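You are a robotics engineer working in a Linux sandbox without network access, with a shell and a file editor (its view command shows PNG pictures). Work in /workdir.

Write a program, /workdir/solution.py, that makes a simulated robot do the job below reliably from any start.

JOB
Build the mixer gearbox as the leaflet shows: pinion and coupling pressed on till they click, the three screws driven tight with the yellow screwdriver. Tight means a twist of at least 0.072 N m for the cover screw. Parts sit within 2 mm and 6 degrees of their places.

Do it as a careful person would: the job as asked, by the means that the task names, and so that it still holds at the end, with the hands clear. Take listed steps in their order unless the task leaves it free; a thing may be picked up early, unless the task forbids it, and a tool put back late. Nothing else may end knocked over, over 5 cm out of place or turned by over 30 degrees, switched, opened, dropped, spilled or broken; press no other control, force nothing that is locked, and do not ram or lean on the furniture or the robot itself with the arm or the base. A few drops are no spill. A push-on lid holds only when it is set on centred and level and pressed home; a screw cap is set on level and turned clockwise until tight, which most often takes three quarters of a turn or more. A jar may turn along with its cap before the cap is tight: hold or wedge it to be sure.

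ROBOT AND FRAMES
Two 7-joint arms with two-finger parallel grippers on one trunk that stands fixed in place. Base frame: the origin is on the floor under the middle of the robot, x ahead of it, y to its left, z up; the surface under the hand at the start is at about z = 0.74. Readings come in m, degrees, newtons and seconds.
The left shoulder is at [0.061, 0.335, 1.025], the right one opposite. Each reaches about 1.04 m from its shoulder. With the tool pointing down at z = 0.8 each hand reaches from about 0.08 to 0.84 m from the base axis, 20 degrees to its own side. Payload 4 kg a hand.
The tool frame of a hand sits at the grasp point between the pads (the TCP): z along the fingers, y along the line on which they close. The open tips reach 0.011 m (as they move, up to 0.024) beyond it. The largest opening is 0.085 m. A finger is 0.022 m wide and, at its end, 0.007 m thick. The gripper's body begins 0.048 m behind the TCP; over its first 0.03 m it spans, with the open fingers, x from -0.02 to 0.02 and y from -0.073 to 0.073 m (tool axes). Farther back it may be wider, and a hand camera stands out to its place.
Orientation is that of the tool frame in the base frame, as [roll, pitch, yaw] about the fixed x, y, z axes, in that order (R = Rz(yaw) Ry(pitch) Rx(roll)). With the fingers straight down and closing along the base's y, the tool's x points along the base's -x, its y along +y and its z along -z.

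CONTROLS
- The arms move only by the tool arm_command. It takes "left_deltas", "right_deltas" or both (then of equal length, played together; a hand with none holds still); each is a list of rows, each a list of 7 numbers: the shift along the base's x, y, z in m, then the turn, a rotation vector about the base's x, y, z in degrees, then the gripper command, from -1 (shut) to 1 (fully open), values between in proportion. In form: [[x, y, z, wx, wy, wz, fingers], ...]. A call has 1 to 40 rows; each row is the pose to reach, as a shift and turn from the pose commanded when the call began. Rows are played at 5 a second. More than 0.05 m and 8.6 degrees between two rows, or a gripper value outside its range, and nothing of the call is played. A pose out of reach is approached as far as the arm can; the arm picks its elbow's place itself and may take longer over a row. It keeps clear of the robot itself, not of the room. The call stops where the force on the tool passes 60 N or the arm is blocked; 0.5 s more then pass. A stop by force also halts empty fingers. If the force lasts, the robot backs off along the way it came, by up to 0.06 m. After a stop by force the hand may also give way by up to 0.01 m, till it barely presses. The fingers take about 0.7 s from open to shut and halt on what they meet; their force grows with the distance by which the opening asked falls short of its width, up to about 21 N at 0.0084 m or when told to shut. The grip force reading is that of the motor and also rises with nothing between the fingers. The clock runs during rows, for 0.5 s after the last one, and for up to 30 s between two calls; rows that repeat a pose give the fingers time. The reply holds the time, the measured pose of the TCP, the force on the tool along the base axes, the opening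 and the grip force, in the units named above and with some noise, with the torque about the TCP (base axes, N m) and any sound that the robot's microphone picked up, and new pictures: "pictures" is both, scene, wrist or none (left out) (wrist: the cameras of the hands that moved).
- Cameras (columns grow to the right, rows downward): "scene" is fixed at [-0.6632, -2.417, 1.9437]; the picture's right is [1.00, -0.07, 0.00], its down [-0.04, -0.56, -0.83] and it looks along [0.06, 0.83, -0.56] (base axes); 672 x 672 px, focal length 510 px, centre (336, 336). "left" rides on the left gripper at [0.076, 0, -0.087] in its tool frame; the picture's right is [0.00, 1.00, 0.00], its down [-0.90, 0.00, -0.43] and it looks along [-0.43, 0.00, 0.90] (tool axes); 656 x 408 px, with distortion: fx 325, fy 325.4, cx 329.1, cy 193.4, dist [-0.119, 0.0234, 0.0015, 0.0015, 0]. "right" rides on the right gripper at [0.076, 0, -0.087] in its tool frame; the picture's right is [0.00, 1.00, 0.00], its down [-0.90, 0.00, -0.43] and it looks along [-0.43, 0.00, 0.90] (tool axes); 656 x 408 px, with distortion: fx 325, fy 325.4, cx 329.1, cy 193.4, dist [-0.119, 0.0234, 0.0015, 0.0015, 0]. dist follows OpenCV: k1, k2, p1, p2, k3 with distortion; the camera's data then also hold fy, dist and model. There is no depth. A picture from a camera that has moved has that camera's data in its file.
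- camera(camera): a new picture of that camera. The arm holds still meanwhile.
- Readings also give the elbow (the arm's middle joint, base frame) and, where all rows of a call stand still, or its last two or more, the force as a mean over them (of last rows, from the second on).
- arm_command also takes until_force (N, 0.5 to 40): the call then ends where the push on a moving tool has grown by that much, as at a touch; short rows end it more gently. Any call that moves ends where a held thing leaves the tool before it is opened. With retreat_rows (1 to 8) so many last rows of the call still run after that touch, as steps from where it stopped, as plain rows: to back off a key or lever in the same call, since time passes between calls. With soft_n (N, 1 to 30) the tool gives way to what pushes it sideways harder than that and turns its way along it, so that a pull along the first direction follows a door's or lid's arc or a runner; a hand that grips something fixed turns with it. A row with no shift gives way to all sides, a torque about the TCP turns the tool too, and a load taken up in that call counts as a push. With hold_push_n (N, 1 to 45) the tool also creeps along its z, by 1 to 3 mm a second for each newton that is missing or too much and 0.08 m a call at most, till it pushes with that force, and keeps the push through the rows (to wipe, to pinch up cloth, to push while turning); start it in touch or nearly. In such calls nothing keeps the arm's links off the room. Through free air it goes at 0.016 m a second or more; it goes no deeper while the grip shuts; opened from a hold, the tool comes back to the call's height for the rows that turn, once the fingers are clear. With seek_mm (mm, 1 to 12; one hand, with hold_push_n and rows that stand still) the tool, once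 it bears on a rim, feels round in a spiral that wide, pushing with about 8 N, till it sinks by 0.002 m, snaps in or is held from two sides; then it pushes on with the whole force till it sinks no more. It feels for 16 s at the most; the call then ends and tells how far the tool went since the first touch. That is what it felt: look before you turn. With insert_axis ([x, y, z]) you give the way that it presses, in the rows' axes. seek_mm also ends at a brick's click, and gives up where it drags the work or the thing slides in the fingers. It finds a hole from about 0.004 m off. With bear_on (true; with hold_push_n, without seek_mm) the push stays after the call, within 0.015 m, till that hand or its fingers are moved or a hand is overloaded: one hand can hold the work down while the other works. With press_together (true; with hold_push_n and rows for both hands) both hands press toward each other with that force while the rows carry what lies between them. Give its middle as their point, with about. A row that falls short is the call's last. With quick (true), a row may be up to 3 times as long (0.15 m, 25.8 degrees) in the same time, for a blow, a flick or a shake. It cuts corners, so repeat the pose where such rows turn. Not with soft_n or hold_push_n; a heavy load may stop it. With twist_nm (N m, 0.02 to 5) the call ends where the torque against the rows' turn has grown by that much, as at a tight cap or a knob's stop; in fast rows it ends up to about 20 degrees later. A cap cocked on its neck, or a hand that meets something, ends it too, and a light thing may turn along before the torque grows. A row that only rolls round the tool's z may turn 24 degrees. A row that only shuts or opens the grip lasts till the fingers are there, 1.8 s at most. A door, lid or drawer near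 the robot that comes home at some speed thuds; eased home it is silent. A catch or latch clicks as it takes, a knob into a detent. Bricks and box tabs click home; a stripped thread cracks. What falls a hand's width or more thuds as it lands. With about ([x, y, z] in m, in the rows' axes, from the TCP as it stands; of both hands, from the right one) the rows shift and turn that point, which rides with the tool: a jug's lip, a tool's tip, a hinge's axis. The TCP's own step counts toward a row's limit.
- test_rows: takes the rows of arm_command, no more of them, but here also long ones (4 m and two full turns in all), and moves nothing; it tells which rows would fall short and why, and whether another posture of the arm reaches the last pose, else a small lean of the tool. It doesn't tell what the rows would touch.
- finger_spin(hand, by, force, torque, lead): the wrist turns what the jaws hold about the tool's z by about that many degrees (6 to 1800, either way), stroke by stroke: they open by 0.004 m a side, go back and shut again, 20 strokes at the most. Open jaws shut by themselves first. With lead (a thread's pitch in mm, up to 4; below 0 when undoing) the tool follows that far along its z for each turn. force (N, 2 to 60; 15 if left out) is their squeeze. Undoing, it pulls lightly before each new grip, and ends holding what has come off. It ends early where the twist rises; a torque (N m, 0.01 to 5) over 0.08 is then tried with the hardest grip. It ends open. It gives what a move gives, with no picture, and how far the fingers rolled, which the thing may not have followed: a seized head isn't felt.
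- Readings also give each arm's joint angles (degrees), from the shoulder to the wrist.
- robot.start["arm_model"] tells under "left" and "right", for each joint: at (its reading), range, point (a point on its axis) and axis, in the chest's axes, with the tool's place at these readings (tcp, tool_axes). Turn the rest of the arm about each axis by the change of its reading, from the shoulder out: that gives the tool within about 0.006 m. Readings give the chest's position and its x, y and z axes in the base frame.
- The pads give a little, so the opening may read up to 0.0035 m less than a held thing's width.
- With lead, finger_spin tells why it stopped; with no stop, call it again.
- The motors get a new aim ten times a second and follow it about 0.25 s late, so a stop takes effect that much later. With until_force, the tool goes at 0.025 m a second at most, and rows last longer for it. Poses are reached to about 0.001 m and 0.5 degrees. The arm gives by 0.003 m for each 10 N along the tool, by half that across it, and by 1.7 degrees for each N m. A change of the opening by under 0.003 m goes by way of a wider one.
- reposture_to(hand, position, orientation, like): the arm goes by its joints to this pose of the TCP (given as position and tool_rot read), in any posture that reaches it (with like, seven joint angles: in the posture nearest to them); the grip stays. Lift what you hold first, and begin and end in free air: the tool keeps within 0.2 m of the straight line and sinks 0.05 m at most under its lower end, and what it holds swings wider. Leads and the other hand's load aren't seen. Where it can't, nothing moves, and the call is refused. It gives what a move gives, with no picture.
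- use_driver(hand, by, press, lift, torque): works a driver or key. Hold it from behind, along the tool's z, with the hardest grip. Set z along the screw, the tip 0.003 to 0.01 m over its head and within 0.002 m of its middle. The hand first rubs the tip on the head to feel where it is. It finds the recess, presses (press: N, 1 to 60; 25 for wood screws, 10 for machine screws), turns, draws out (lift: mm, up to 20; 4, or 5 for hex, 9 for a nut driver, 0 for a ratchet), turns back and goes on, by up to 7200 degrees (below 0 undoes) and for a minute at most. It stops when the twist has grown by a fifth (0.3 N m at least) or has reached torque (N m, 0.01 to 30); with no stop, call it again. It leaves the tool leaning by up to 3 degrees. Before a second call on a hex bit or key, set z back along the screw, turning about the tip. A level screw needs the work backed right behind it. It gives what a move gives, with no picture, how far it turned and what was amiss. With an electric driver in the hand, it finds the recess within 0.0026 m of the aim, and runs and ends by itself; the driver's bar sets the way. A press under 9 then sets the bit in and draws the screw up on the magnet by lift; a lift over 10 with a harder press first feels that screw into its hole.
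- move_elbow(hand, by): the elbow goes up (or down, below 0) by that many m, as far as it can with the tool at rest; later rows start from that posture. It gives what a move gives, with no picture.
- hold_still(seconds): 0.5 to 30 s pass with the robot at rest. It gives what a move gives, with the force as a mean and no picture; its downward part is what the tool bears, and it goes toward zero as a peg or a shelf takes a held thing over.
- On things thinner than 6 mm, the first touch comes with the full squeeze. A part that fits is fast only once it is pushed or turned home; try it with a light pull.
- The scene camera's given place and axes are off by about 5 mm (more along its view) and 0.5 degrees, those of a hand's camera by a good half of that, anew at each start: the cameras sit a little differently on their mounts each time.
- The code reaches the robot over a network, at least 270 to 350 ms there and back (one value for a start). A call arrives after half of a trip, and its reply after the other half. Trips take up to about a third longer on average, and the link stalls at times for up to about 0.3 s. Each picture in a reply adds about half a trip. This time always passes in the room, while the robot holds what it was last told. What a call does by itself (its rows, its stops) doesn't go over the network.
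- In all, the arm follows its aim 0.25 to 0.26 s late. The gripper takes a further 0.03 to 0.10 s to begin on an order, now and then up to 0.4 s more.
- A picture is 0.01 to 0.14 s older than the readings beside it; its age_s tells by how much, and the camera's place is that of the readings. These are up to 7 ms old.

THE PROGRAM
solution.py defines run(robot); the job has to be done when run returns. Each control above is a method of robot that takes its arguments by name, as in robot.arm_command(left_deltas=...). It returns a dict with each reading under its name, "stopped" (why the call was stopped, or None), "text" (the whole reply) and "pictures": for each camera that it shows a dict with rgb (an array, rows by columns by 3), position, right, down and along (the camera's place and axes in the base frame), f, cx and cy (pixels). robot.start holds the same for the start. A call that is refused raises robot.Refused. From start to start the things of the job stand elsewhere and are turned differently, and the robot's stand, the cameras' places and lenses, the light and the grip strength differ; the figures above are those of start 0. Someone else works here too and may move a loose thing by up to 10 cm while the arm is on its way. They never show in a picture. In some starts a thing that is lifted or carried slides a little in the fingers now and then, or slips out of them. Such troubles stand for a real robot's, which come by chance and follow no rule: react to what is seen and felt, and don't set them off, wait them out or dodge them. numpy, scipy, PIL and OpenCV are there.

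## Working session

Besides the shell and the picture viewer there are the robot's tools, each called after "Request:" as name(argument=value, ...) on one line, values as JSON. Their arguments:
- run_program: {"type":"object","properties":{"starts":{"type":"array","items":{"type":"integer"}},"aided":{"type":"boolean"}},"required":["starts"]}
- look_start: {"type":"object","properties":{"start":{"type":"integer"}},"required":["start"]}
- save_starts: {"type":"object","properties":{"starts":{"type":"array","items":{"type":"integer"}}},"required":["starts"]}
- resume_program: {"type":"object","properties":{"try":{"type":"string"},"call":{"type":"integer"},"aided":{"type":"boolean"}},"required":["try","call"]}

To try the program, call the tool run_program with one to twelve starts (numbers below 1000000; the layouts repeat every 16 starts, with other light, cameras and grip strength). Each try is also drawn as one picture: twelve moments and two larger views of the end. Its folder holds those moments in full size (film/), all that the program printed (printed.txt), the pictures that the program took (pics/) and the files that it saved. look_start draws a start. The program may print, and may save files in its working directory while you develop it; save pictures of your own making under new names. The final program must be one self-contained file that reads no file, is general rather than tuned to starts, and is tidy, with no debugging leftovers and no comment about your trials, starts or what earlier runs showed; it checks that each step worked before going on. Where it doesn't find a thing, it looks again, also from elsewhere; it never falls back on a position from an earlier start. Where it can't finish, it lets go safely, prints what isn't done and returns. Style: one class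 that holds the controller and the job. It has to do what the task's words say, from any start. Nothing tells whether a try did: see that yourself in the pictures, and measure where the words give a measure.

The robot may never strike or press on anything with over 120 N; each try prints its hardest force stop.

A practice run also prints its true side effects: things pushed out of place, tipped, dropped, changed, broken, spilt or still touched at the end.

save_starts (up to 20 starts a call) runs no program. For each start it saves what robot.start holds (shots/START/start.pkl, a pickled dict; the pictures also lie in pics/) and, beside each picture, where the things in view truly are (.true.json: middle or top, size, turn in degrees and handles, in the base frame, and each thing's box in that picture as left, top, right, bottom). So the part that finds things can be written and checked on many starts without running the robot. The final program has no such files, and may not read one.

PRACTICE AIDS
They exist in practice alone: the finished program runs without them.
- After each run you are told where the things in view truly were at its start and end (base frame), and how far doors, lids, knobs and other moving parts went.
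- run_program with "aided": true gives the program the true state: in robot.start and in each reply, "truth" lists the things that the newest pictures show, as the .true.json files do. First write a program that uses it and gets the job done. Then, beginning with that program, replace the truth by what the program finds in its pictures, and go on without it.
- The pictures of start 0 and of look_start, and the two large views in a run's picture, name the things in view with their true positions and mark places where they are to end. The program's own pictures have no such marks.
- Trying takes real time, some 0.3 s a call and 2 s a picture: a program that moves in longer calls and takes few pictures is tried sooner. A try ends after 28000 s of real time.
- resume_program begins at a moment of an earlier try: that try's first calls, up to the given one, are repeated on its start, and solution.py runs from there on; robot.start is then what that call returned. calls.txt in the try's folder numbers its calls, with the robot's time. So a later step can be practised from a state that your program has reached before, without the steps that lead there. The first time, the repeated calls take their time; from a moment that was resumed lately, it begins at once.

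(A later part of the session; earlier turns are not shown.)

```bash
cd /workdir; wc -l src/*.py; cat mk.sh; ls runs | tail -30; free -m
```

```text
   208 src/a_head.py
   182 src/b_view.py
   211 src/c_shape.py
    83 src/d_parts.py
   288 src/e_find.py
   355 src/f_plan.py
   750 src/g_job.py
  2077 total
#!/bin/sh
# mk.sh [dev [extra]] : builds solution.py
cd /workdir; cat src/[a-z]_*.py > solution.py
[ "$1" = dev ] && cat dev/tail.py $2 >> solution.py
python -m py_compile solution.py && wc -l solution.py
026_start40
026_start44
026_start45
026_start47
027_start39
028_start48
028_start49
028_start55
028_start58
029_start48
029_start50
029_start51
029_start63
030_start1008
030_start1009
030_start1010
030_start1011
030_start1012
030_start1013
030_start1014
030_start1015
030_start1016
030_start1017
030_start1018
030_start1023
031_start1016
032_start1012
032_start1014
032_start1015
032_start1016
               total        used        free      shared  buff/cache   available
Mem:            3984         358        3460          13         406        3626
Swap:              0           0           0
```

```bash
cd /workdir; cat src/b_*.py src/c_*.py
```

```text
# ---------------------------------------------------------------- pictures

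BOARD_COLOUR = np.log([95.0, 130.0, 109.0])


def lookup(image, pixels):
    """The image's values at these pixel positions, interpolated; zero outside of it."""
    flat = pixels.reshape(-1, 2).astype(np.float32)
    padded = np.resize(flat, ((len(flat) // 512 + 1) * 512, 2)).reshape(-1, 512, 2)
    values = cv2.remap(image, padded, None, cv2.INTER_LINEAR)
    return values.reshape(-1, *image.shape[2:])[:len(flat)].reshape(pixels.shape[:-1] + image.shape[2:])


def level_grid(centre, yaw, half_sizes, step):
    a, b = (np.arange(-round(half / step), round(half / step) + 1) * step for half in half_sizes)
    return centre + a[:, None, None] * level(yaw) + b[None, :, None] * level(yaw + 90)


class View:
    """A picture with its camera. mount is the camera's shift and turn on its mount, shared by its views."""

    def __init__(self, picture, mount, opening=None):
        self.mount = mount
        self.given_place = np.array(picture['position'], float)
        self.given_axes = Rotation.from_matrix(
            np.column_stack([picture['right'], picture['down'], picture['along']])).as_matrix()
        self.focal = np.array([picture['f'], picture.get('fy', picture['f'])])
        self.centre = np.array([picture['cx'], picture['cy']])
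        self.distortion = np.array(picture.get('dist', [0.0] * 5), float)
        self.rgb = np.ascontiguousarray(picture['rgb'])
        self.clear = np.ones(self.rgb.shape[:2], np.float32)
        self.seams, self.tensors = np.zeros((*self.clear.shape, 2), np.float32), {}
        self.tint = np.zeros(3, np.float32)  # the tones of grey things, once they are known
        if opening is not None:
            self.mask_fingers(opening)
        logs = np.log(self.rgb[::4, ::4][self.clear[::4, ::4] > 0] + 4.0)
        board = logs[(logs[:, 1] - (logs[:, 0] + logs[:, 2]) / 2 > 0.22) & (logs[:, 1] > 3.9)]
        self.balance = BOARD_COLOUR - np.median(board, axis=0) if len(board) > 300 else np.zeros(3)

    @property
    def place(self):
        return self.given_place + self.given_axes @ self.mount[:3]

    @property
    def axes(self):
        return self.given_axes @ cv2.Rodrigues(self.mount[3:].copy())[0]

    def distort(self, local):
        depth = np.maximum(local[..., 2], 1e-3)
        x, y = local[..., 0] / depth, local[..., 1] / depth
        k1, k2, p1, p2, k3 = self.distortion
        r2 = np.minimum(x * x + y * y, 4.0)
        gain = 1 + r2 * (k1 + r2 * (k2 + r2 * k3))
        return np.stack([x * gain + 2 * p1 * x * y + p2 * (r2 + 2 * x * x),
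                         y * gain + 2 * p2 * x * y + p1 * (r2 + 2 * y * y)], -1) * self.focal + self.centre

    def project(self, points):
        return self.distort((points - self.place) @ self.axes)

    def ray(self, pixel):
        matrix = np.array([[self.focal[0], 0, self.centre[0]], [0, self.focal[1], self.centre[1]], [0, 0, 1]])
        x, y = cv2.undistortPoints(np.array([[pixel]], float), matrix, self.distortion).ravel()
        return unit(self.axes @ [x, y, 1])

    def scale(self, point):
        """Pixels per m at this point."""
        return self.focal[0] / np.linalg.norm(point - self.place)

    def sees(self, points):
        return lookup(self.clear, self.project(np.asarray(points))) > 0.99

    def mask_fingers(self, opening):
        down = np.cross(CAMERA_ALONG, [0, -1, 0])
        camera = np.column_stack([[0, 1, 0], -down, CAMERA_ALONG])
        for box in finger_boxes(opening):
            pixels = self.distort((box - CAMERA_PLACE - camera @ self.mount[:3]) @ camera)
            cv2.fillConvexPoly(self.clear, cv2.convexHull(pixels.astype(np.int32)), 0)
        self.clear[-25:] = 0
        self.clear = cv2.erode(self.clear, np.ones((9, 9)), borderValue=0)

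    def overlook(self, lines):
        """Has the edges along these lines in the room count for nothing."""
        for start, end in lines:
            points = np.linspace(start, end, 80)
            pixels, seen = self.project(points), self.sees(points)
            for i in np.flatnonzero(seen[:-1] | seen[1:]):
                normal = unit(pixels[i + 1] - pixels[i])[::-1] * [1, -1]
                cv2.line(self.seams, *np.round(pixels[i:i + 2]).astype(int).tolist(), normal.tolist(),
                         round(2 * MM * self.scale(points[i])) + 3)

    def counts(self, pixels, normals):
        return abs(dot(lookup(self.seams, pixels), normals)) < 0.9

    @cached_property
    def tones(self):
        """Lightness, greenness and warmth per pixel; the board has 0, 0.25 and -0.14, grey things 0 and 0."""
        red, green, blue = cv2.split((np.log(self.rgb + np.float32(4)) + self.balance).astype(np.float32))
        return cv2.merge([(red + green + blue) / 3 - float(BOARD_COLOUR.mean()), green - (red + blue) / 2, red - blue])

    def colour(self, name):
        """How much each pixel looks like this material, from 0 to 1."""
        light, green, warm = cv2.split(cv2.GaussianBlur(self.tones - self.tint, (0, 0), 0.8))
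        ramps = {'blue': [(warm, -0.3, -0.5)],
                 'brass': [(warm, 0.25, 0.5), (green, 0.0, 0.12)],
                 'red': [(green, -0.05, -0.11), (warm, 0.1, 0.2)],
                 'white': [(warm + green, 0.04, 0.075), (warm, 0.24, 0.18), (green, 0.13, 0.07), (light, -0.1, 0.15)],
                 'black': [(green, 0.11, 0.06), (abs(warm), 0.2, 0.13), (light, 0.05, -0.1)],
                 'slate': [(green, 0.11, 0.06), (abs(warm + 0.08), 0.07, 0.03), (light, 0.3, 0.15)],
                 'pale': [(abs(green - 0.1), 0.06, 0.03), (abs(warm), 0.15, 0.1), (light, -0.15, 0.05)],
                 'steel': [(warm + green, 0.1, -0.02), (abs(warm), 0.3, 0.2)]}[name]
        return np.prod([ramp(*terms) for terms in ramps], axis=0).astype(np.float32)

    def tensor(self, blur):
        """The products xx, xy and yy of the colour gradient, scaled so that a step of 1 gives 1."""
        blur = 0.7 * 1.4 ** max(0, round(np.log(blur / 0.7) / np.log(1.4)))
        if blur not in self.tensors:
            smooth = cv2.GaussianBlur(self.tones * np.float32([1, 1.5, 0.7]), (0, 0), blur)
            gx, gy = (cv2.Scharr(smooth, -1, *d, scale=2.5 * np.hypot(blur, 1.0) / 32) for d in ((1, 0), (0, 1)))
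            self.tensors[blur] = cv2.merge([(gx * gx).sum(2), (gx * gy).sum(2), (gy * gy).sum(2)])
        return self.tensors[blur]


def find_board(views, height, size):
    """Centre and bearing of the green board's short side."""
    step = 0.004
    grid = level_grid(np.array([0.6, 0.0, height]), 0, (0.5, 0.75), step)
    green = np.zeros(grid.shape[:2], np.uint8)
    for view in views:
        green |= view.sees(grid) & (lookup(view.tones[..., 1], view.project(grid)) > 0.13)
    green = cv2.morphologyEx(green, cv2.MORPH_OPEN, np.ones((3, 3))).astype(np.float32)
    best = (0, None, None)
    for yaw in sorted(range(-30, 31, 2), key=abs):
        offsets = level_grid(np.zeros(3), 0, (0.42, 0.42), step)
        inside = (np.abs(offsets @ level(yaw)) < size[0] / 2) & (np.abs(offsets @ level(yaw + 90)) < size[1] / 2)
        cover = cv2.filter2D(green, -1, inside.astype(np.float32) / inside.sum(), borderType=cv2.BORDER_CONSTANT)
        if cover.max() > best[0] + 0.002:
            best = (cover.max(), grid[cover > cover.max() - 0.001].mean(0), yaw)
    return best[1:] if best[0] > 0.4 else None


def find_holes(view, holes, radius, search):
    """Pixels of dark round holes that lie within search of the given points, all by about the same shift."""
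    step = 0.4 * MM
    span = round(1.75 * radius / step)
    distance = np.hypot(*np.mgrid[-span:span + 1, -span:span + 1]) * step
    disc, ring = (distance < radius).astype(np.float32), ((distance > radius) & (distance < 1.75 * radius)).astype(np.float32)
    lightness = np.exp(view.tones[..., 0] - 0.3)
    grids = [level_grid(hole, 0, (search + 3 * radius,) * 2, step) for hole in holes]
    contrasts = []
    for grid in grids:
        patch = lookup(lightness, view.project(grid))
        mean = cv2.filter2D(patch, -1, ring / ring.sum())
        spread = np.sqrt(np.maximum(cv2.filter2D(patch * patch, -1, ring / ring.sum()) - mean * mean, 0))
        clear = cv2.erode(view.sees(grid).astype(np.uint8), np.ones((2 * span + 1,) * 2), borderValue=0)
        contrast = mean - cv2.filter2D(patch, -1, disc / disc.sum())
        contrasts.append((contrast * clear, np.clip(contrast - spread, 0, 0.3) * clear))
    total = sum(cv2.dilate(even, np.ones((9, 9))) for _, even in contrasts)
    i, j = np.unravel_index(cv2.blur(total, (5, 5)).argmax(), total.shape)
    found = {}
    for index, (grid, (contrast, even)) in enumerate(zip(grids, contrasts)):
        window = np.s_[max(i - 8, 0):i + 9, max(j - 8, 0):j + 9]
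        if even[window].max() > 0.1:
            weight = np.maximum(contrast[window] - 0.75 * contrast[window].max(), 0)
            found[index] = view.project((grid[window] * weight[..., None]).sum((0, 1)) / weight.sum())
    return found


def find_bit(view, near, search):
    """The pixel, within search of near, at which the held screwdriver's black bit joins its shaft; or None."""
    offsets = np.arange(-search - 8, search + 8, 0.25)
    pixels = near + np.stack(np.meshgrid(offsets, offsets), -1)
    light = np.minimum(np.exp(lookup(view.tones[..., 0], pixels)), 0.65)

    def mean(right, down, width, height):
        return np.roll(cv2.blur(light, (4 * width + 1, 4 * height + 1)), (-round(4 * down), -round(4 * right)), (0, 1))

    contrast = (mean(-5.5, -2, 2, 4) + mean(5.5, -2, 2, 4) + 2 * mean(0, 1.5, 8, 3)) / 4 - mean(0, -2, 9, 4)
    contrast *= np.linalg.norm(pixels - near, axis=-1) < search
    weight = np.maximum(contrast - 0.9 * contrast.max(), 0)
    weight *= np.linalg.norm(pixels - pixels.reshape(-1, 2)[contrast.argmax()], axis=-1) < 3
    return (pixels * weight[..., None]).sum((0, 1)) / weight.sum() if contrast.max() > 0.06 else None

# ---------------------------------------------------------------- shapes and how they are fitted to pictures

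def disc(radius, x=0.0, y=0.0):
    angles = np.linspace(0, 2 * np.pi, int(np.clip(3 * radius, 16, 48)), endpoint=False)
    return np.column_stack([x + radius * np.cos(angles), y + radius * np.sin(angles)])


def rectangle(x0, x1, y0, y1):
    return np.array([(x0, y0), (x1, y0), (x1, y1), (x0, y1)], float)


def rounded_triangle(reach, radius):
    lobes = [[reach * level(lobe)[:2] + radius * level(lobe + a)[:2] for a in range(-60, 61, 15)] for lobe in (0, 120, 240)]
    return np.concatenate(lobes)


class Shape:
    """Convex prisms (outline, low, high) and round marks on their ends (x, y, z, radius, facing), in mm.

    The origin is the middle of the underside. holds are the bands of height at which it may be gripped, flats the
    bearings along which the jaws must close unless it is round, tilts the angles at which it may come to rest and
    steady the tilt from which it rights itself. grain is the size of detail that a fit should smooth over."""

    def __init__(self, name, colour, prisms, marks=(), holds=(), flats=(), tilts=(), steady=0, grain=0.4, spacing=2.0):
        self.name, self.colour, self.flats, self.tilts, self.steady = name, colour, flats, tilts, steady
        self.holds, self.grain = np.array(holds) * MM, grain * MM
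        self.prisms = [(outline * MM, low * MM, high * MM) for outline, low, high in prisms]
        self.corners = np.array([(*xy, z) for outline, *ends in self.prisms for xy in outline for z in ends])
        self.height = self.corners[:, 2].max()
        self.radius = np.hypot(*self.corners[:, :2].T).max()
        self.extent = np.hypot(self.radius, self.height / 2)
        faces, samples = [], []

        def edge(start, end, first, second, sharp):
            count = max(1, round(np.linalg.norm(end - start) / (spacing * MM)))
            samples.extend([*(start + (end - start) * (i + 0.5) / count), *((end - start) / count), *first, *second, sharp]
                           for i in range(count))

        for outline, low, high in self.prisms:
            ring = np.column_stack([outline, np.zeros(len(outline))])
            following = np.roll(ring, -1, axis=0)
            normals = unit(np.cross(following - ring, UP))
            for a, b, normal, before in zip(ring, following, normals, np.roll(normals, 1, axis=0)):
                edge(a + low * UP, b + low * UP, normal, -UP, True)
                edge(a + high * UP, b + high * UP, normal, UP, True)
                edge(a + low * UP, a + high * UP, normal, before, normal @ before < 0.5)
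            faces.append((np.vstack([normals, UP, -UP]), np.r_[(normals * ring).sum(1), high, -low] - 0.15 * MM))
        for x, y, z, radius, facing in marks:
            ring = np.insert(disc(radius, x, y), 2, z, axis=1) * MM
            for a, b in zip(ring, np.roll(ring, -1, axis=0)):
                edge(a, b, facing * UP, facing * UP, True)
        samples = np.array(samples)
        self.points, self.tangents, self.first, self.second = (samples[:, i:i + 3] for i in (0, 3, 6, 9))
        self.sharp = samples[:, 12] > 0
        self.normals, self.limits = (np.concatenate(part) for part in zip(*faces))
        self.starts = np.cumsum([0] + [len(limits) for _, limits in faces[:-1]])

    def entries(self, points, ways):
        """At which share of these ways from the points each prism is entered; infinite where it is missed."""
        slope = ways @ self.normals.T + 1e-12
        share = (self.limits - points @ self.normals.T) / slope
        enter = np.maximum.reduceat(np.where(slope < 0, share, 0), self.starts, axis=-1)
        return np.where(enter < np.minimum.reduceat(np.where(slope > 0, share, 1), self.starts, axis=-1), enter, np.inf)

    def hides(self, points, eye):
        return np.isfinite(self.entries(points, eye - points)).any(-1)

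    def edges(self, eye):
        """The points, with their tangents, of the edges that an eye in the shape's frame sees."""
        first, second = (((eye - self.points) * normals).sum(1) > 0 for normals in (self.first, self.second))
        shown = np.flatnonzero(np.where(self.sharp, first | second, first ^ second))
        shown = shown[~self.hides(self.points[shown], eye)]
        return self.points[shown], self.tangents[shown]


@dataclass(eq=False)
class Thing:
    """A shape at a place. slack is how unsure its height (m) and its tilt (degrees) are."""
    shape: Shape
    foot: np.ndarray
    axes: np.ndarray
    slack: tuple = (0.01 * MM, 0.01)
    match: float = 0.0
    evidence: float = 0.0

    @property
    def axis(self):
        return self.axes[:, 2]

    @property
    def tilt(self):
        return np.degrees(np.arccos(np.clip(self.axis[2], -1, 1)))

    @property
    def middle(self):
        return self.foot + self.axis * self.shape.height / 2

    def placed(self, points):
        return self.foot + np.asarray(points) @ self.axes.T

    def local(self, points):
        return (np.asarray(points) - self.foot) @ self.axes

    def moved(self, shift, rotation=np.eye(3)):
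        return replace(self, foot=self.middle + shift + rotation @ (self.foot - self.middle), axes=rotation @ self.axes)

    def hides(self, points, eye):
        return self.shape.hides(self.local(points), self.local(eye))

    def core(self, share):
        """Its corners, drawn in towards the middle."""
        return self.middle + share * (self.placed(self.shape.corners) - self.middle)

    def clashes(self, other):
        return other.hides(self.core(0.5), self.core(0.55)).any()

    def tops(self, points):
        """The height of its top over these points; 0 beside it."""
        return np.maximum(1 - self.shape.entries(self.local(points * [1, 1, 0] + UP), -self.axes[2]).min(-1), 0)

    def outline(self, view, blockers=()):
        """Its visible edge points in the room and in the picture, with their normals and lengths in pixels."""
        points, tangents = self.shape.edges(self.local(view.place))
        points, tangents = self.placed(points), tangents @ self.axes.T
        shown = view.sees(points)
        sight = unit(view.place - self.middle)
        for other in blockers:
            offset = other.middle - self.middle
            if np.linalg.norm(offset - sight * max(offset @ sight, 0)) < self.shape.extent + other.shape.extent:
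                shown &= ~other.hides(points, view.place)
        points, pixels = points[shown], view.project(points[shown])
        steps = view.project(points + tangents[shown]) - pixels
        lengths = np.linalg.norm(steps, axis=1) + 1e-9
        normals = steps[:, ::-1] * [1, -1] / lengths[:, None]
        return points, pixels, normals, lengths * np.maximum(view.counts(pixels, normals), 0.3)


def edge_energy(view, thing, pixels, normals, blur=0.0):
    """The squared gradient across an edge less that along it, and its share of the whole gradient."""
    tensor = lookup(view.tensor(max(blur, thing.shape.grain) * view.scale(thing.middle)), pixels)
    x, y = normals[..., 0], normals[..., 1]
    across = ((x * x - y * y) * (tensor[..., 0] - tensor[..., 2]) + 4 * x * y * tensor[..., 1]) * view.counts(pixels, normals)
    return across, across / (tensor[..., 0] + tensor[..., 2] + 0.07 ** 2)


def nearest_edges(view, thing, pixels, normals, width):
    """How many pixels along each normal the best edge within about width lies, and how good an edge it is."""
    offsets = np.arange(-round(4 * width) - 1, round(4 * width) + 2) * 0.5
    across, share = edge_energy(view, thing, pixels[:, None] + normals[:, None] * offsets[:, None], normals[:, None])
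    strength = np.sqrt(np.maximum(across, 0))
    before, at, after = strength[:, :-2], strength[:, 1:-1], strength[:, 2:]
    misses = offsets[1:-1] + np.clip(0.25 * (before - after) / np.minimum(before - 2 * at + after, -1e-9), -0.5, 0.5)
    rating = ((at >= before) & (at > after)) * share[:, 1:-1] * (at + 0.1) / (at + 0.15) * np.exp(-0.5 * (misses / width) ** 2)
    best = np.arange(len(pixels)), rating.argmax(1)
    return misses[best], rating[best]


def rated(thing, views, blockers=()):
    """The thing with the share of its edges that the pictures show (match) and the weight of that (evidence)."""
    agreement = length = 0.0
    for view in views:
        _, pixels, normals, lengths = thing.outline(view, blockers)
        if len(pixels):
            width = max(0.8, 0.6 * MM * view.scale(thing.middle))
            agreement += nearest_edges(view, thing, pixels, normals, width)[1] @ lengths
            length += lengths.sum()
    return replace(thing, match=agreement / (length + 10), evidence=(agreement - 0.1 * length) / np.sqrt(length + 10))


def slide(thing, views, shifts, blockers=(), blur=0.0):
    """The thing moved by the one of these shifts at which its edges agree best with the pictures."""
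    agreement, length = np.zeros(len(shifts)), 10.0
    for view in views:
        _, pixels, normals, lengths = thing.outline(view, blockers)
        if len(pixels):
            moves = view.project(thing.middle + shifts) - view.project(thing.middle)
            agreement += edge_energy(view, thing, pixels + moves[:, None], normals, blur)[1] @ lengths
            length += lengths.sum()
    return replace(thing.moved(shifts[agreement.argmax()]), evidence=agreement.max() / np.sqrt(length))


def refine(thing, views, blockers=(), reach=2 * MM):
    """The thing with its edges drawn onto the nearest edges of the pictures, and rated."""
    stiffness = 1 / np.array([5 * MM, 5 * MM, thing.slack[0], *np.radians([thing.slack[1]] * 2), 0.3]) ** 2
    total = np.zeros(6)
    for span in reach * np.array([1, 0.8, 0.6, 0.4, 0.3]):
        matrix, vector = np.diag(stiffness), -stiffness * total
        for view in views:
            points, pixels, normals, lengths = thing.outline(view, blockers)
            if len(points):
                misses, rating = nearest_edges(view, thing, pixels, normals, max(1.0, span * view.scale(thing.middle)))
                pull = np.stack([((view.project(points + d) - pixels) * normals).sum(1) / 1e-4 for d in np.eye(3) * 1e-4], 1)
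                jacobian = np.hstack([pull, np.cross(points - thing.middle, pull)])
                weighted = jacobian * (rating * lengths / 3)[:, None]
                matrix, vector = matrix + weighted.T @ jacobian, vector + weighted.T @ misses
        step = np.linalg.solve(matrix, vector)
        total += step
        thing = thing.moved(step[:3], cv2.Rodrigues(step[3:].copy())[0])
    return rated(thing, views, blockers)


def strongest(things, count=None):
    ranked = sorted((thing for thing in things if thing), key=lambda thing: -thing.evidence)
    return ranked[:count] if count else next(iter(ranked), None)


def level_shifts(reach, step):
    shifts = level_grid(np.zeros(3), 0, (reach, reach), step).reshape(-1, 3)
    return shifts[np.linalg.norm(shifts, axis=1) <= reach + step / 2]
```

```bash
cd /workdir; cat src/d_*.py src/e_*.py
```

```text
# ---------------------------------------------------------------- the kit

def bored(height, radius=3.1):
    return [(0, 0, 0, radius, -1), (0, 0, height, radius, 1)]


def turned(*steps):
    """The prisms of a turned part, from its radii and the heights at which they end."""
    lows = [0] + [high for _, high in steps]
    return [(disc(radius), low, high) for (radius, high), low in zip(steps, lows)]


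PINION = Shape('pinion', 'brass', turned((8, 8), (6, 18)), bored(18), holds=[(8, 18)], tilts=[95], steady=25, grain=0.7)
WHITE_GEAR = Shape('white gear', 'white', turned((21.8, 8), (8, 17.5)), bored(17.5), holds=[(0, 8), (8, 17.5)],
                   tilts=[18, 36, 90, 145, 180], steady=15, grain=1.1)
BLUE_GEAR = Shape('blue gear', 'blue', turned((6.5, 8.5), (23.8, 16.5), (9, 26.5)), bored(26.5),
                  holds=[(8.5, 16.5), (16.5, 26.5)], tilts=[14, 28, 45, 90, 145, 180], steady=8, grain=1.1)
BLACK_GEAR = Shape('black gear', 'black', turned((8.75, 17.5), (26.8, 25.5), (6, 42.5), (4, 51.5)),
                   holds=[(17.5, 25.5), (25.5, 42.5)], tilts=[18, 36, 52, 130], steady=6, grain=1.1)
LONG_BUSH = Shape('long bush', 'brass', turned((6.15, 18.5)), bored(18.5), holds=[(0, 18.5)], tilts=[90], steady=15)
SHORT_BUSH = Shape('short bush', 'brass', turned((6.15, 9.5)), bored(9.5), holds=[(0, 9.5)], tilts=[90], steady=28)
BEARING = Shape('bearing', 'red', turned((14, 10)), bored(10, 6) + bored(10, 8.5) + bored(10, 11.3), holds=[(0, 10)],
                tilts=[35, 90], steady=35)
COUPLING = Shape('coupling', 'slate', [(disc(10.75), 0, 10), (rounded_triangle(9.2, 5.8), 10, 20.5)], bored(20.5, 4),
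                 holds=[(10, 20.5)], flats=range(0, 360, 60), tilts=[90, 180], steady=22)
SCREW = Shape('screw', 'steel', turned((2.35, 13.5), (4.1, 17.3)), [(0, 0, 17.3, 2.75, 1)], holds=[(13.5, 17.3)],
              tilts=[81], spacing=1.5)
COVER = Shape('cover', 'pale', [(rectangle(-85, 85, -44, 44), 0, 4), (rectangle(-42, 25, 15, 19.5), 4, 15.5),
                                (rectangle(-42, 25, -19.5, -15), 4, 15.5)],
              [(x, y, 4, radius, 1) for x, y, radius in
               ((-75, 0, 2.75), (-22, 0, 3.5), (10, 0, 3.5), (46, 0, 6.5), (69.5, 34, 2.75), (69.5, -34, 2.75))],
              holds=[(4, 15.5)], flats=(90, 270), spacing=4)
DRIVER = Shape('screwdriver', 'brass', turned((2.9, 14.5), (3, 102), (13, 126.5), (16, 190), (15.9, 201)), grain=0.8, spacing=3)
STUD = Shape('flat screw of the board', 'steel', turned((4.3, 1)))
BOARD = Shape('board', 'green', [(rectangle(-164, 164, -379, 379), 0, 14)], spacing=12)

BOARD_TOP = 0.754
CASE_ON_BOARD = 0.0256  # from the board's middle to the sockets for the case
SHAFTS = np.array([[-52, 0], [-22, 0], [10, 0], [46, 0]])
POSTS = np.array([[-75, 0], [69.5, 34], [69.5, -34]])
LEGS = list(product((-74.5, 74.5), (-34, 34)))
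PLATE_BOTTOM, PLATE_TOP, POST_TOP = 48, 54, 92.5
UNDERCARRIAGE = Shape('legs and motor', 'steel', [(disc(18.5, *SHAFTS[0]), 4, PLATE_BOTTOM)]
                      + [(disc(radius, *xy), 0, top) for xy in LEGS for radius, top in ((12, 8), (7, PLATE_BOTTOM))], spacing=8)
CASE = Shape('case', 'steel', [(rectangle(-85, 85, -45, 45), PLATE_BOTTOM, PLATE_TOP)]
             + [[size / MM for size in prism] for prism in UNDERCARRIAGE.prisms]
             + [(disc(3, *xy), PLATE_TOP, top) for xy, top in zip(SHAFTS, (69, 96, 96, 75))]
             + [(disc(6.5, *xy), PLATE_TOP, POST_TOP) for xy in POSTS], spacing=8)


@dataclass(eq=False)
class Seat:
    """Where a part goes, in the case's frame (mm). entry is the top of what it slides over, match how well a picture
    must show it there, leeway how far short of home it is surely on its way, push the force for it and seeks how
    widely (mm) the hand feels for the way in, try by try."""
    shape: Shape
    xy: tuple
    height: float
    entry: float
    match: float
    leeway: float = 1.5
    push: float = 8
    clicks: bool = False
    seeks: tuple = (3, 4, 5)


GEAR_TRAIN = [Seat(PINION, SHAFTS[0], 56, 69, 0.28, push=25, clicks=True),
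              Seat(WHITE_GEAR, SHAFTS[1], 56, 96, 0.25, leeway=25),
              Seat(BLUE_GEAR, SHAFTS[2], 56, 96, 0.25, leeway=25),
              Seat(BLACK_GEAR, SHAFTS[3], 56, 75, 0.25, leeway=11),
              Seat(LONG_BUSH, SHAFTS[1], 73.5, 96, 0.38, leeway=14),
              Seat(SHORT_BUSH, SHAFTS[2], 82.5, 96, 0.38, leeway=7),
              Seat(BEARING, SHAFTS[3], 82, 107.5, 0.4, leeway=12),
              Seat(COVER, (0, 0), 92.5, 107.5, 0.48, push=6, seeks=(0, 3, 4, 5))]
SCREW_SEATS = [Seat(SCREW, post, 88, 96.5, 0.28, leeway=4, push=3) for post in POSTS]
COUPLING_SEAT = Seat(COUPLING, SHAFTS[3], 98.5, 107.5, 0.4, push=25, clicks=True)
COVER_TOP = POST_TOP + 4
SCREW_TRAVEL = 5 * MM  # from where a screw stands in its hole to where its head bears on the cover
RECESS = SCREW.height - 3 * MM  # where on a screw's axis the tip of the screwdriver comes to rest
KINDS = ((COVER,), (DRIVER,), (BLUE_GEAR,), (WHITE_GEAR,), (BLACK_GEAR,), (BEARING,),
         (PINION, LONG_BUSH, SHORT_BUSH), (COUPLING,), (SCREW,))


# ---------------------------------------------------------------- finding things

def covers(thing, points, margin):
    """Which of the points lie over or under the thing."""
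    hull = cv2.convexHull(thing.placed(thing.shape.corners)[:, :2].astype(np.float32))[:, 0]
    normals = unit((np.roll(hull, -1, axis=0) - hull) @ [[0, -1], [1, 0]])
    return (points[..., :2] @ normals.T < (hull * normals).sum(1) + margin).all(-1)


def credible(thing, share=1.0):
    return thing is not None and thing.match > 0.3 * share and thing.evidence > 3.3 * share


def sighted(thing, view, reach, blockers=()):
    """The thing where the picture shows it, no farther than about reach from where it is thought to be."""
    return refine(slide(thing, [view], level_shifts(reach, 0.75 * MM), blockers), [view], blockers)


def best_views(views, point, blockers):
    """The three nearest views that show the point."""
    showing = (view for view in views if view.sees(point) and not any(other.hides(point, view.place) for other in blockers))
    return sorted(showing, key=lambda view: np.linalg.norm(view.place - point))[:3]


def skyline(things, grid):
    """The height of the highest of the things over each point of a grid; 0 where there is none."""
    heights = np.zeros(grid.shape[:-1])
    for thing in things:
        corners = thing.placed(thing.shape.corners)
        low, high = corners.min(0), corners.max(0)
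        near = (grid[..., 0] > low[0]) & (grid[..., 0] < high[0]) & (grid[..., 1] > low[1]) & (grid[..., 1] < high[1])
        heights[near] = np.maximum(heights[near], thing.tops(grid[near]))
    return heights


def unhidden(view, pixels, things):
    """Which of the pixels show neither the fingers nor one of these things."""
    clear = view.clear.copy()
    for thing in things:
        for outline, low, high in thing.shape.prisms:
            corners = thing.placed([(*xy, z) for xy in outline for z in (low, high)])
            cv2.fillConvexPoly(clear, cv2.convexHull(np.clip(view.project(corners), -2000, 2000).astype(np.int32)), 0)
    return lookup(cv2.erode(clear, np.ones((7, 7))), pixels) > 0.99


def specks(tones, line):
    """How much each place differs from its surroundings along a line, so that edges of that direction don't count."""
    smooth, line = cv2.GaussianBlur(tones, (0, 0), 1.0), np.ones(line)
    return (cv2.morphologyEx(smooth, cv2.MORPH_CLOSE, line) - cv2.morphologyEx(smooth, cv2.MORPH_OPEN, line)) @ [1, 2, 1]


class Bench:
    """The board and the table, with the search for what lies on them."""
    TABLE_TONES = np.float32([0.45, 0, 0.01])

    def __init__(self, board, views):
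        self.board, self.top = board, board.foot[2] + BOARD.height
        self.half = BOARD.corners[:, :2].max(0)
        corners = board.placed(BOARD.corners)
        self.edges = list(zip(corners, np.roll(corners, 2, axis=0)))
        self.table_edge, self.leaflet = self.find_table_edge(views), self.find_leaflet(views)
        table = self.area(0, 0.01)
        table = table[self.on_table(table, -0.01) & ~self.on_board(table, 0.02)]
        tones = np.vstack([lookup(view.tones, view.project(table))[view.sees(table)] for view in views])
        self.tint = (np.median(tones, axis=0) - self.TABLE_TONES) * np.float32([0, 1, 1])
        for view in views:
            self.adopt(view)

    def strips(self, views, ahead, aside):
        """The table's lightness at these places of the board's frame, in each view; not a number where it is not seen."""
        strip = self.board.placed(np.stack(np.broadcast_arrays(ahead[:, None], aside, 0.0), -1))
        return np.array([np.where(view.sees(strip), lookup(view.tones[..., 0], view.project(strip)), np.nan) for view in views])

    def find_table_edge(self, views):
        ahead = -self.half[0] - np.arange(0.02, 0.15, MM)
        light = np.nansum(np.sign(self.strips(views, ahead, np.linspace(-0.35, 0.35, 50)) - 0.15), axis=(0, 2))
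        return ahead[np.argmax(np.r_[light[:-1], -1] < 0)]

    def find_leaflet(self, views):
        """Slope and offset, in the board's frame, of the dark line along which the leaflet stands on the table."""
        ahead, aside = self.half[0] + np.arange(0.012, 0.13, MM), np.arange(-0.4, 0.4, 0.005)
        light = self.strips(views, ahead, aside)
        dark = np.nan_to_num(np.minimum(light[:, :-8], light[:, 8:]) - light[:, 4:-4]).clip(0, 0.25).max(0)
        lines = np.array(list(product(np.arange(-0.25, 0.25, 0.005), ahead)))
        cells = np.broadcast_arrays(np.arange(len(aside)), (lines[:, :1] * aside + lines[:, 1:] - ahead[4]) / MM)
        darkness = lookup(dark, np.stack(cells, -1)).mean(1)
        return lines[darkness.argmax()] if darkness.max() > 0.02 else np.zeros(2)

    def adopt(self, view):
        """Tells a view what is known of the bench."""
        view.overlook(self.edges)
        view.tint = self.tint

    def on_board(self, points, margin=0.0):
        return (np.abs(self.board.local(points)[..., :2]) < self.half + margin).all(-1)

    def past_leaflet(self, points):
        """How far the points lie behind the foot of the leaflet, or behind the strip of table that is of concern."""
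        ahead, aside, _ = np.moveaxis(self.board.local(points), -1, 0)
        return ahead - np.clip(np.polyval(self.leaflet, aside) - 6 * MM, self.half[0] + 0.02, self.half[0] + 0.06)

    def on_table(self, points, margin=0.0):
        """Which points are over the table, between its front edge and the leaflet."""
        return (self.board.local(points)[..., 0] > self.table_edge - margin) & (self.past_leaflet(points) < margin)

    def ground(self, points, margin=0.0):
        return self.top - BOARD.height * ~self.on_board(points, margin) - 0.03 * ~self.on_table(points, margin)

    def area(self, height, step):
        """A grid over the board and the table round it, at this height above them."""
        grid = level_grid(self.board.foot, bearing(self.board.axes[:, 0]), self.half + (0.06, 0.08), step)
        grid[..., 2] = self.top - BOARD.height * ~self.on_board(grid) + height
        return grid

    def spots(self, shape, views, taken, count, perched):
        """The places whose colour and size suit the shape best: beside the things that are taken, or perched on them."""
        size = min(shape.radius, 0.035)
        step = max(size / 6, 1 * MM)
        grid = self.area(0, step)
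        allowed = self.on_table(grid)
        if perched:
            heights = skyline(taken, grid)
            allowed, grid[..., 2] = heights > 0, np.maximum(grid[..., 2], heights)
            taken = [thing for thing in taken if thing.shape.colour == shape.colour and thing.shape is not CASE]
        grid[..., 2] += min(0.75 * shape.height, 0.02)
        total, weights = np.zeros((2, *grid.shape[:2]), np.float32)
        for view in views:
            pixels, rays = view.project(grid), grid - view.place
            backed = self.on_table(grid + rays * (self.board.foot[2] - grid[..., 2:]) / rays[..., 2:], -2 * MM)
            clear = unhidden(view, pixels, taken)
            if shape is SCREW:
                white = cv2.dilate(cv2.blur(lookup(view.colour('white'), pixels), (3, 3)), np.ones((9, 9)))
                tones = lookup(view.tones, pixels)
                at_ends = abs(self.board.local(grid)[..., 1]) > self.half[1] - 0.015
                patch = np.minimum(np.where(at_ends, specks(tones, (19, 1)), specks(tones, (1, 19))), 0.3)
                clear = clear * (allowed if perched else backed * ramp(white, 0.6, 0.3))
            else:
                patch = lookup(view.colour(shape.colour), pixels) * np.where(backed, 1, 0.15).astype(np.float32)
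            weight = clear * (0.3 / np.linalg.norm(rays, axis=-1)) ** 6
            total, weights = total + weight * patch, weights + weight
        response = cv2.GaussianBlur(total / (weights + 0.05), (0, 0), 0.6 * size / step)
        response *= allowed | (not perched)
        peaks = (response == maximum_filter(response, round(3 * size / step))) & (response > 0.04) & allowed
        return [grid[peaks][i] for i in np.argsort(-response[peaks])[:count] if response[peaks][i] > 0.4 * response.max()]

    def gap(self, thing, margin=0.0):
        corners = thing.placed(thing.shape.corners)
        return (corners[:, 2] - self.ground(corners, margin)).min()

    def bears(self, thing):
        """Whether the thing rests on the board or the table, neither floating nor sunk in."""
        return self.gap(thing, 3 * MM) < 4 * MM and self.gap(thing, -3 * MM) > -4 * MM and self.on_table(thing.middle, 5 * MM)

    def perched(self, thing):
        return self.gap(thing, 3 * MM) > 4 * MM

    def grounded(self, thing, views, blockers):
        """The leaning or lying thing fitted anew so that it touches the ground."""
        for _ in range(2):
            gap = self.gap(thing, -3 * MM)
            if abs(gap) < 4 * MM:
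                thing = refine(replace(thing.moved(-gap * UP), slack=(0.1 * MM, 2)), views, blockers, 1.5 * MM)
        return thing

    def levels(self, spot, reach, blockers, perched):
        """The heights of the surfaces near the spot on which something there may rest."""
        if not perched:
            return set(self.top - BOARD.height * ~self.on_board(spot + level_shifts(reach, reach)))
        heights = skyline(blockers, spot + level_shifts(reach, reach / 5))
        return set(np.round(heights[abs(heights + 0.01 - spot[2]) < 0.03] / 0.002) * 0.002)

    def locate(self, shape, spot, views, blockers, perched=False):
        """The pose near the spot, upright, leaning or lying, in which the shape explains the pictures best."""
        if shape in (COVER, DRIVER):
            return (self.locate_cover if shape is COVER else self.locate_driver)(spot, views, blockers)
        reach = 8 * MM + 0.3 * shape.radius
        shifts = level_shifts(reach, max(1.2 * MM, 2 * shape.grain))
        levels, slack = self.levels(spot, reach, blockers, perched), (1 * MM, 0.01) if perched else Thing.slack
        spins = range(0, 120, 20) if shape.flats else [0]
        upright = [Thing(shape, np.array([*spot[:2], z]), turn(UP, spin), slack) for z in levels for spin in spins]
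        fallen = []
        for tilt in shape.tilts:
            for heading in range(0, 360, 30):
                axes = turn(UP, heading) @ turn([0, 1, 0], tilt) @ turn(UP, 60)
                thing = Thing(shape, spot - axes[:, 2] * shape.height / 2, axes, (2 * MM, 8))
                lowest = thing.placed(shape.corners)[:, 2].min()
                fallen += [thing.moved(UP * (z - lowest)) for z in levels]
        fits = []
        for guesses, favour in ((upright, 1.08), (fallen, 1.0)):
            for guess in strongest((slide(guess, views, shifts, blockers) for guess in guesses), 4):
                fit = refine(guess, views, blockers)
                if guesses is fallen:
                    fit = self.grounded(refine(slide(fit, views, shifts / 2, blockers), views, blockers), views, blockers)
                if (self.perched(fit) if perched else self.bears(fit)) and not any(map(fit.clashes, blockers)):
                    fits.append(replace(fit, evidence=fit.evidence * (favour if guesses is upright or fit.tilt > 8 else 0.5)))
        return strongest(fits)

    def locate_cover(self, spot, views, blockers):
        foot = np.array([*spot[:2], max(self.top + 0.008, spot[2] - 0.01)])
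        guesses = [Thing(COVER, foot, turn(UP, yaw), (5 * MM, 5)) for yaw in range(0, 360, 5)]
        rough = strongest((slide(guess, views, level_shifts(0.03, 0.003), blockers, 2.5 * MM) for guess in guesses), 2)
        tipped = [slide(guess.moved(0, turn(guess.axes[:, about], angle)), views, level_shifts(0.01, 0.002), blockers, 1.5 * MM)
                  for guess in rough for about, angle in ((0, 0), (0, -8), (0, 8), (1, -6), (1, 6))]
        return strongest(refine(refine(guess, views, blockers, 4 * MM), views, blockers) for guess in strongest(tipped, 4))

    def locate_driver(self, spot, views, blockers):
        guesses = [Thing(DRIVER, np.array([*spot[:2], self.top + 0.005]) - along * level(yaw),
                         turn(UP, yaw) @ turn([0, 1, 0], 86.2)) for yaw in range(0, 360, 6) for along in (0.114, 0.19)]
        rough = strongest((slide(guess, views, level_shifts(0.01, 0.0025), blockers, 2 * MM) for guess in guesses), 3)
        return strongest(refine(refine(guess, views, blockers, 5 * MM), views, blockers) for guess in rough)

    def fixture(self, screw, views, blockers):
        """Whether what looks like a screw is a piece of the board: one of its flat screws, or something white."""
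        if not views or self.perched(screw):
            return False
        stud = self.locate(STUD, screw.middle, views, blockers)
        line = screw.placed(np.outer(np.linspace(0.1, 0.9, 6), SCREW.height * UP))
        white = median_low(lookup(view.colour('white'), view.project(line)).mean() for view in views)
        return white > 0.2 or stud is not None and stud.evidence > 1.3 * screw.evidence

    def find(self, wanted, views, fixed, perched=False):
        """Those of the wanted shapes that the pictures show or hint at; screws are faint, so every likely one is given."""
        found, likely = [], partial(credible, share=0.7)
        for kind in KINDS:
            shapes, taken = [shape for shape in kind if shape in wanted], fixed + found
            if not shapes:
                continue
            spots = self.spots(shapes[0], views, taken, 16 if SCREW in kind else len(shapes) + 2, perched)
            fits = [[self.locate(shape, spot, best_views(views, spot, taken), taken, perched) for spot in spots]
                    for shape in shapes]
            if SCREW in kind:
                for fit in strongest(filter(likely, fits[0]), len(spots) + 1):
                    twin = any(covers(other, fit.middle, 2 * MM) for other in found)
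                    if not twin and not self.fixture(fit, best_views(views, fit.middle, taken), taken):
                        found.append(fit)
            else:
                table = np.array([[fit.evidence if fit else 0 for fit in row] for row in fits]).reshape(len(shapes), -1)
                found += filter(likely, (fits[row][column] for row, column in zip(*linear_sum_assignment(-table))))
        return found

    def clutter(self, views, things):
        """The places of the white pegs, rails and holders that are fixed to the board."""
        grid = self.area(0.009, MM)
        total, weights = np.zeros((2, *grid.shape[:2]))
        for view in views:
            pixels = view.project(grid)
            weight = unhidden(view, pixels, things) * (0.3 / np.linalg.norm(grid - view.place, axis=-1)) ** 6
            total, weights = total + weight * lookup(view.colour('white'), pixels), weights + weight
        return grid[(total > 0.3 * weights + 0.02) & self.on_board(grid, -8 * MM)]


def fit_on_seat(goal, travel, views, blockers):
    """The part fitted to the pictures anywhere on its way down to its goal."""
    spins = range(0, 120, 20) if goal.shape is COUPLING else [0]
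    guesses = [replace(goal.moved(rise * UP, turn(UP, spin)), slack=(2 * MM, 5 if goal.shape is COVER else 0.01))
               for rise in np.arange(0, travel + 2 * MM, 3 * MM) for spin in spins]
    fits = (refine(refine(guess, views, blockers, 2.5 * MM), views, blockers) for guess in guesses)
    return strongest(fit for fit in fits if fit.foot[2] > goal.foot[2] - 2.5 * MM)


def post_holes(case):
    return case.placed(np.insert(POSTS, 2, POST_TOP, axis=1) * MM)


def fit_case(case, views, search, mounts=()):
    """The case fitted to the holes in its posts, or None. The given camera mounts are adjusted along with it."""
    sightings = [(view, index, pixel) for view in views
                 for index, pixel in find_holes(view, post_holes(case), 2.6 * MM, search).items()]
    sure = np.r_[[search, search, 1 * MM if mounts else 0.05 * MM, 100 * search],
                 np.tile([2.5 * MM, 2.5 * MM, 4 * MM, *np.radians([0.3] * 3)], len(mounts))]

    def adjusted(values):
        for mount, part in zip(mounts, (values * sure)[4:].reshape(-1, 6)):
            mount[:] = part
        return case.moved((values * sure)[:3], turn(UP, (values * sure)[3]))

    def misses(values):
        holes = post_holes(adjusted(values))
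        return np.array([view.project(holes[index]) - pixel for view, index, pixel in sightings]).reshape(-1, 2)

    values = np.zeros(len(sure))
    for limit in (4, 1.3, 1.3):
        values = least_squares(lambda v: np.r_[misses(v).ravel() / 0.35, v], values, loss='soft_l1', f_scale=2).x
        sightings = [sighting for sighting, miss in zip(sightings, misses(values)) if np.hypot(*miss) < limit]
    enough = len(sightings) >= (18 if mounts else 3) and len({index for _, index, _ in sightings}) == 3
    return replace(adjusted(values), evidence=len(sightings)) if enough else None
```

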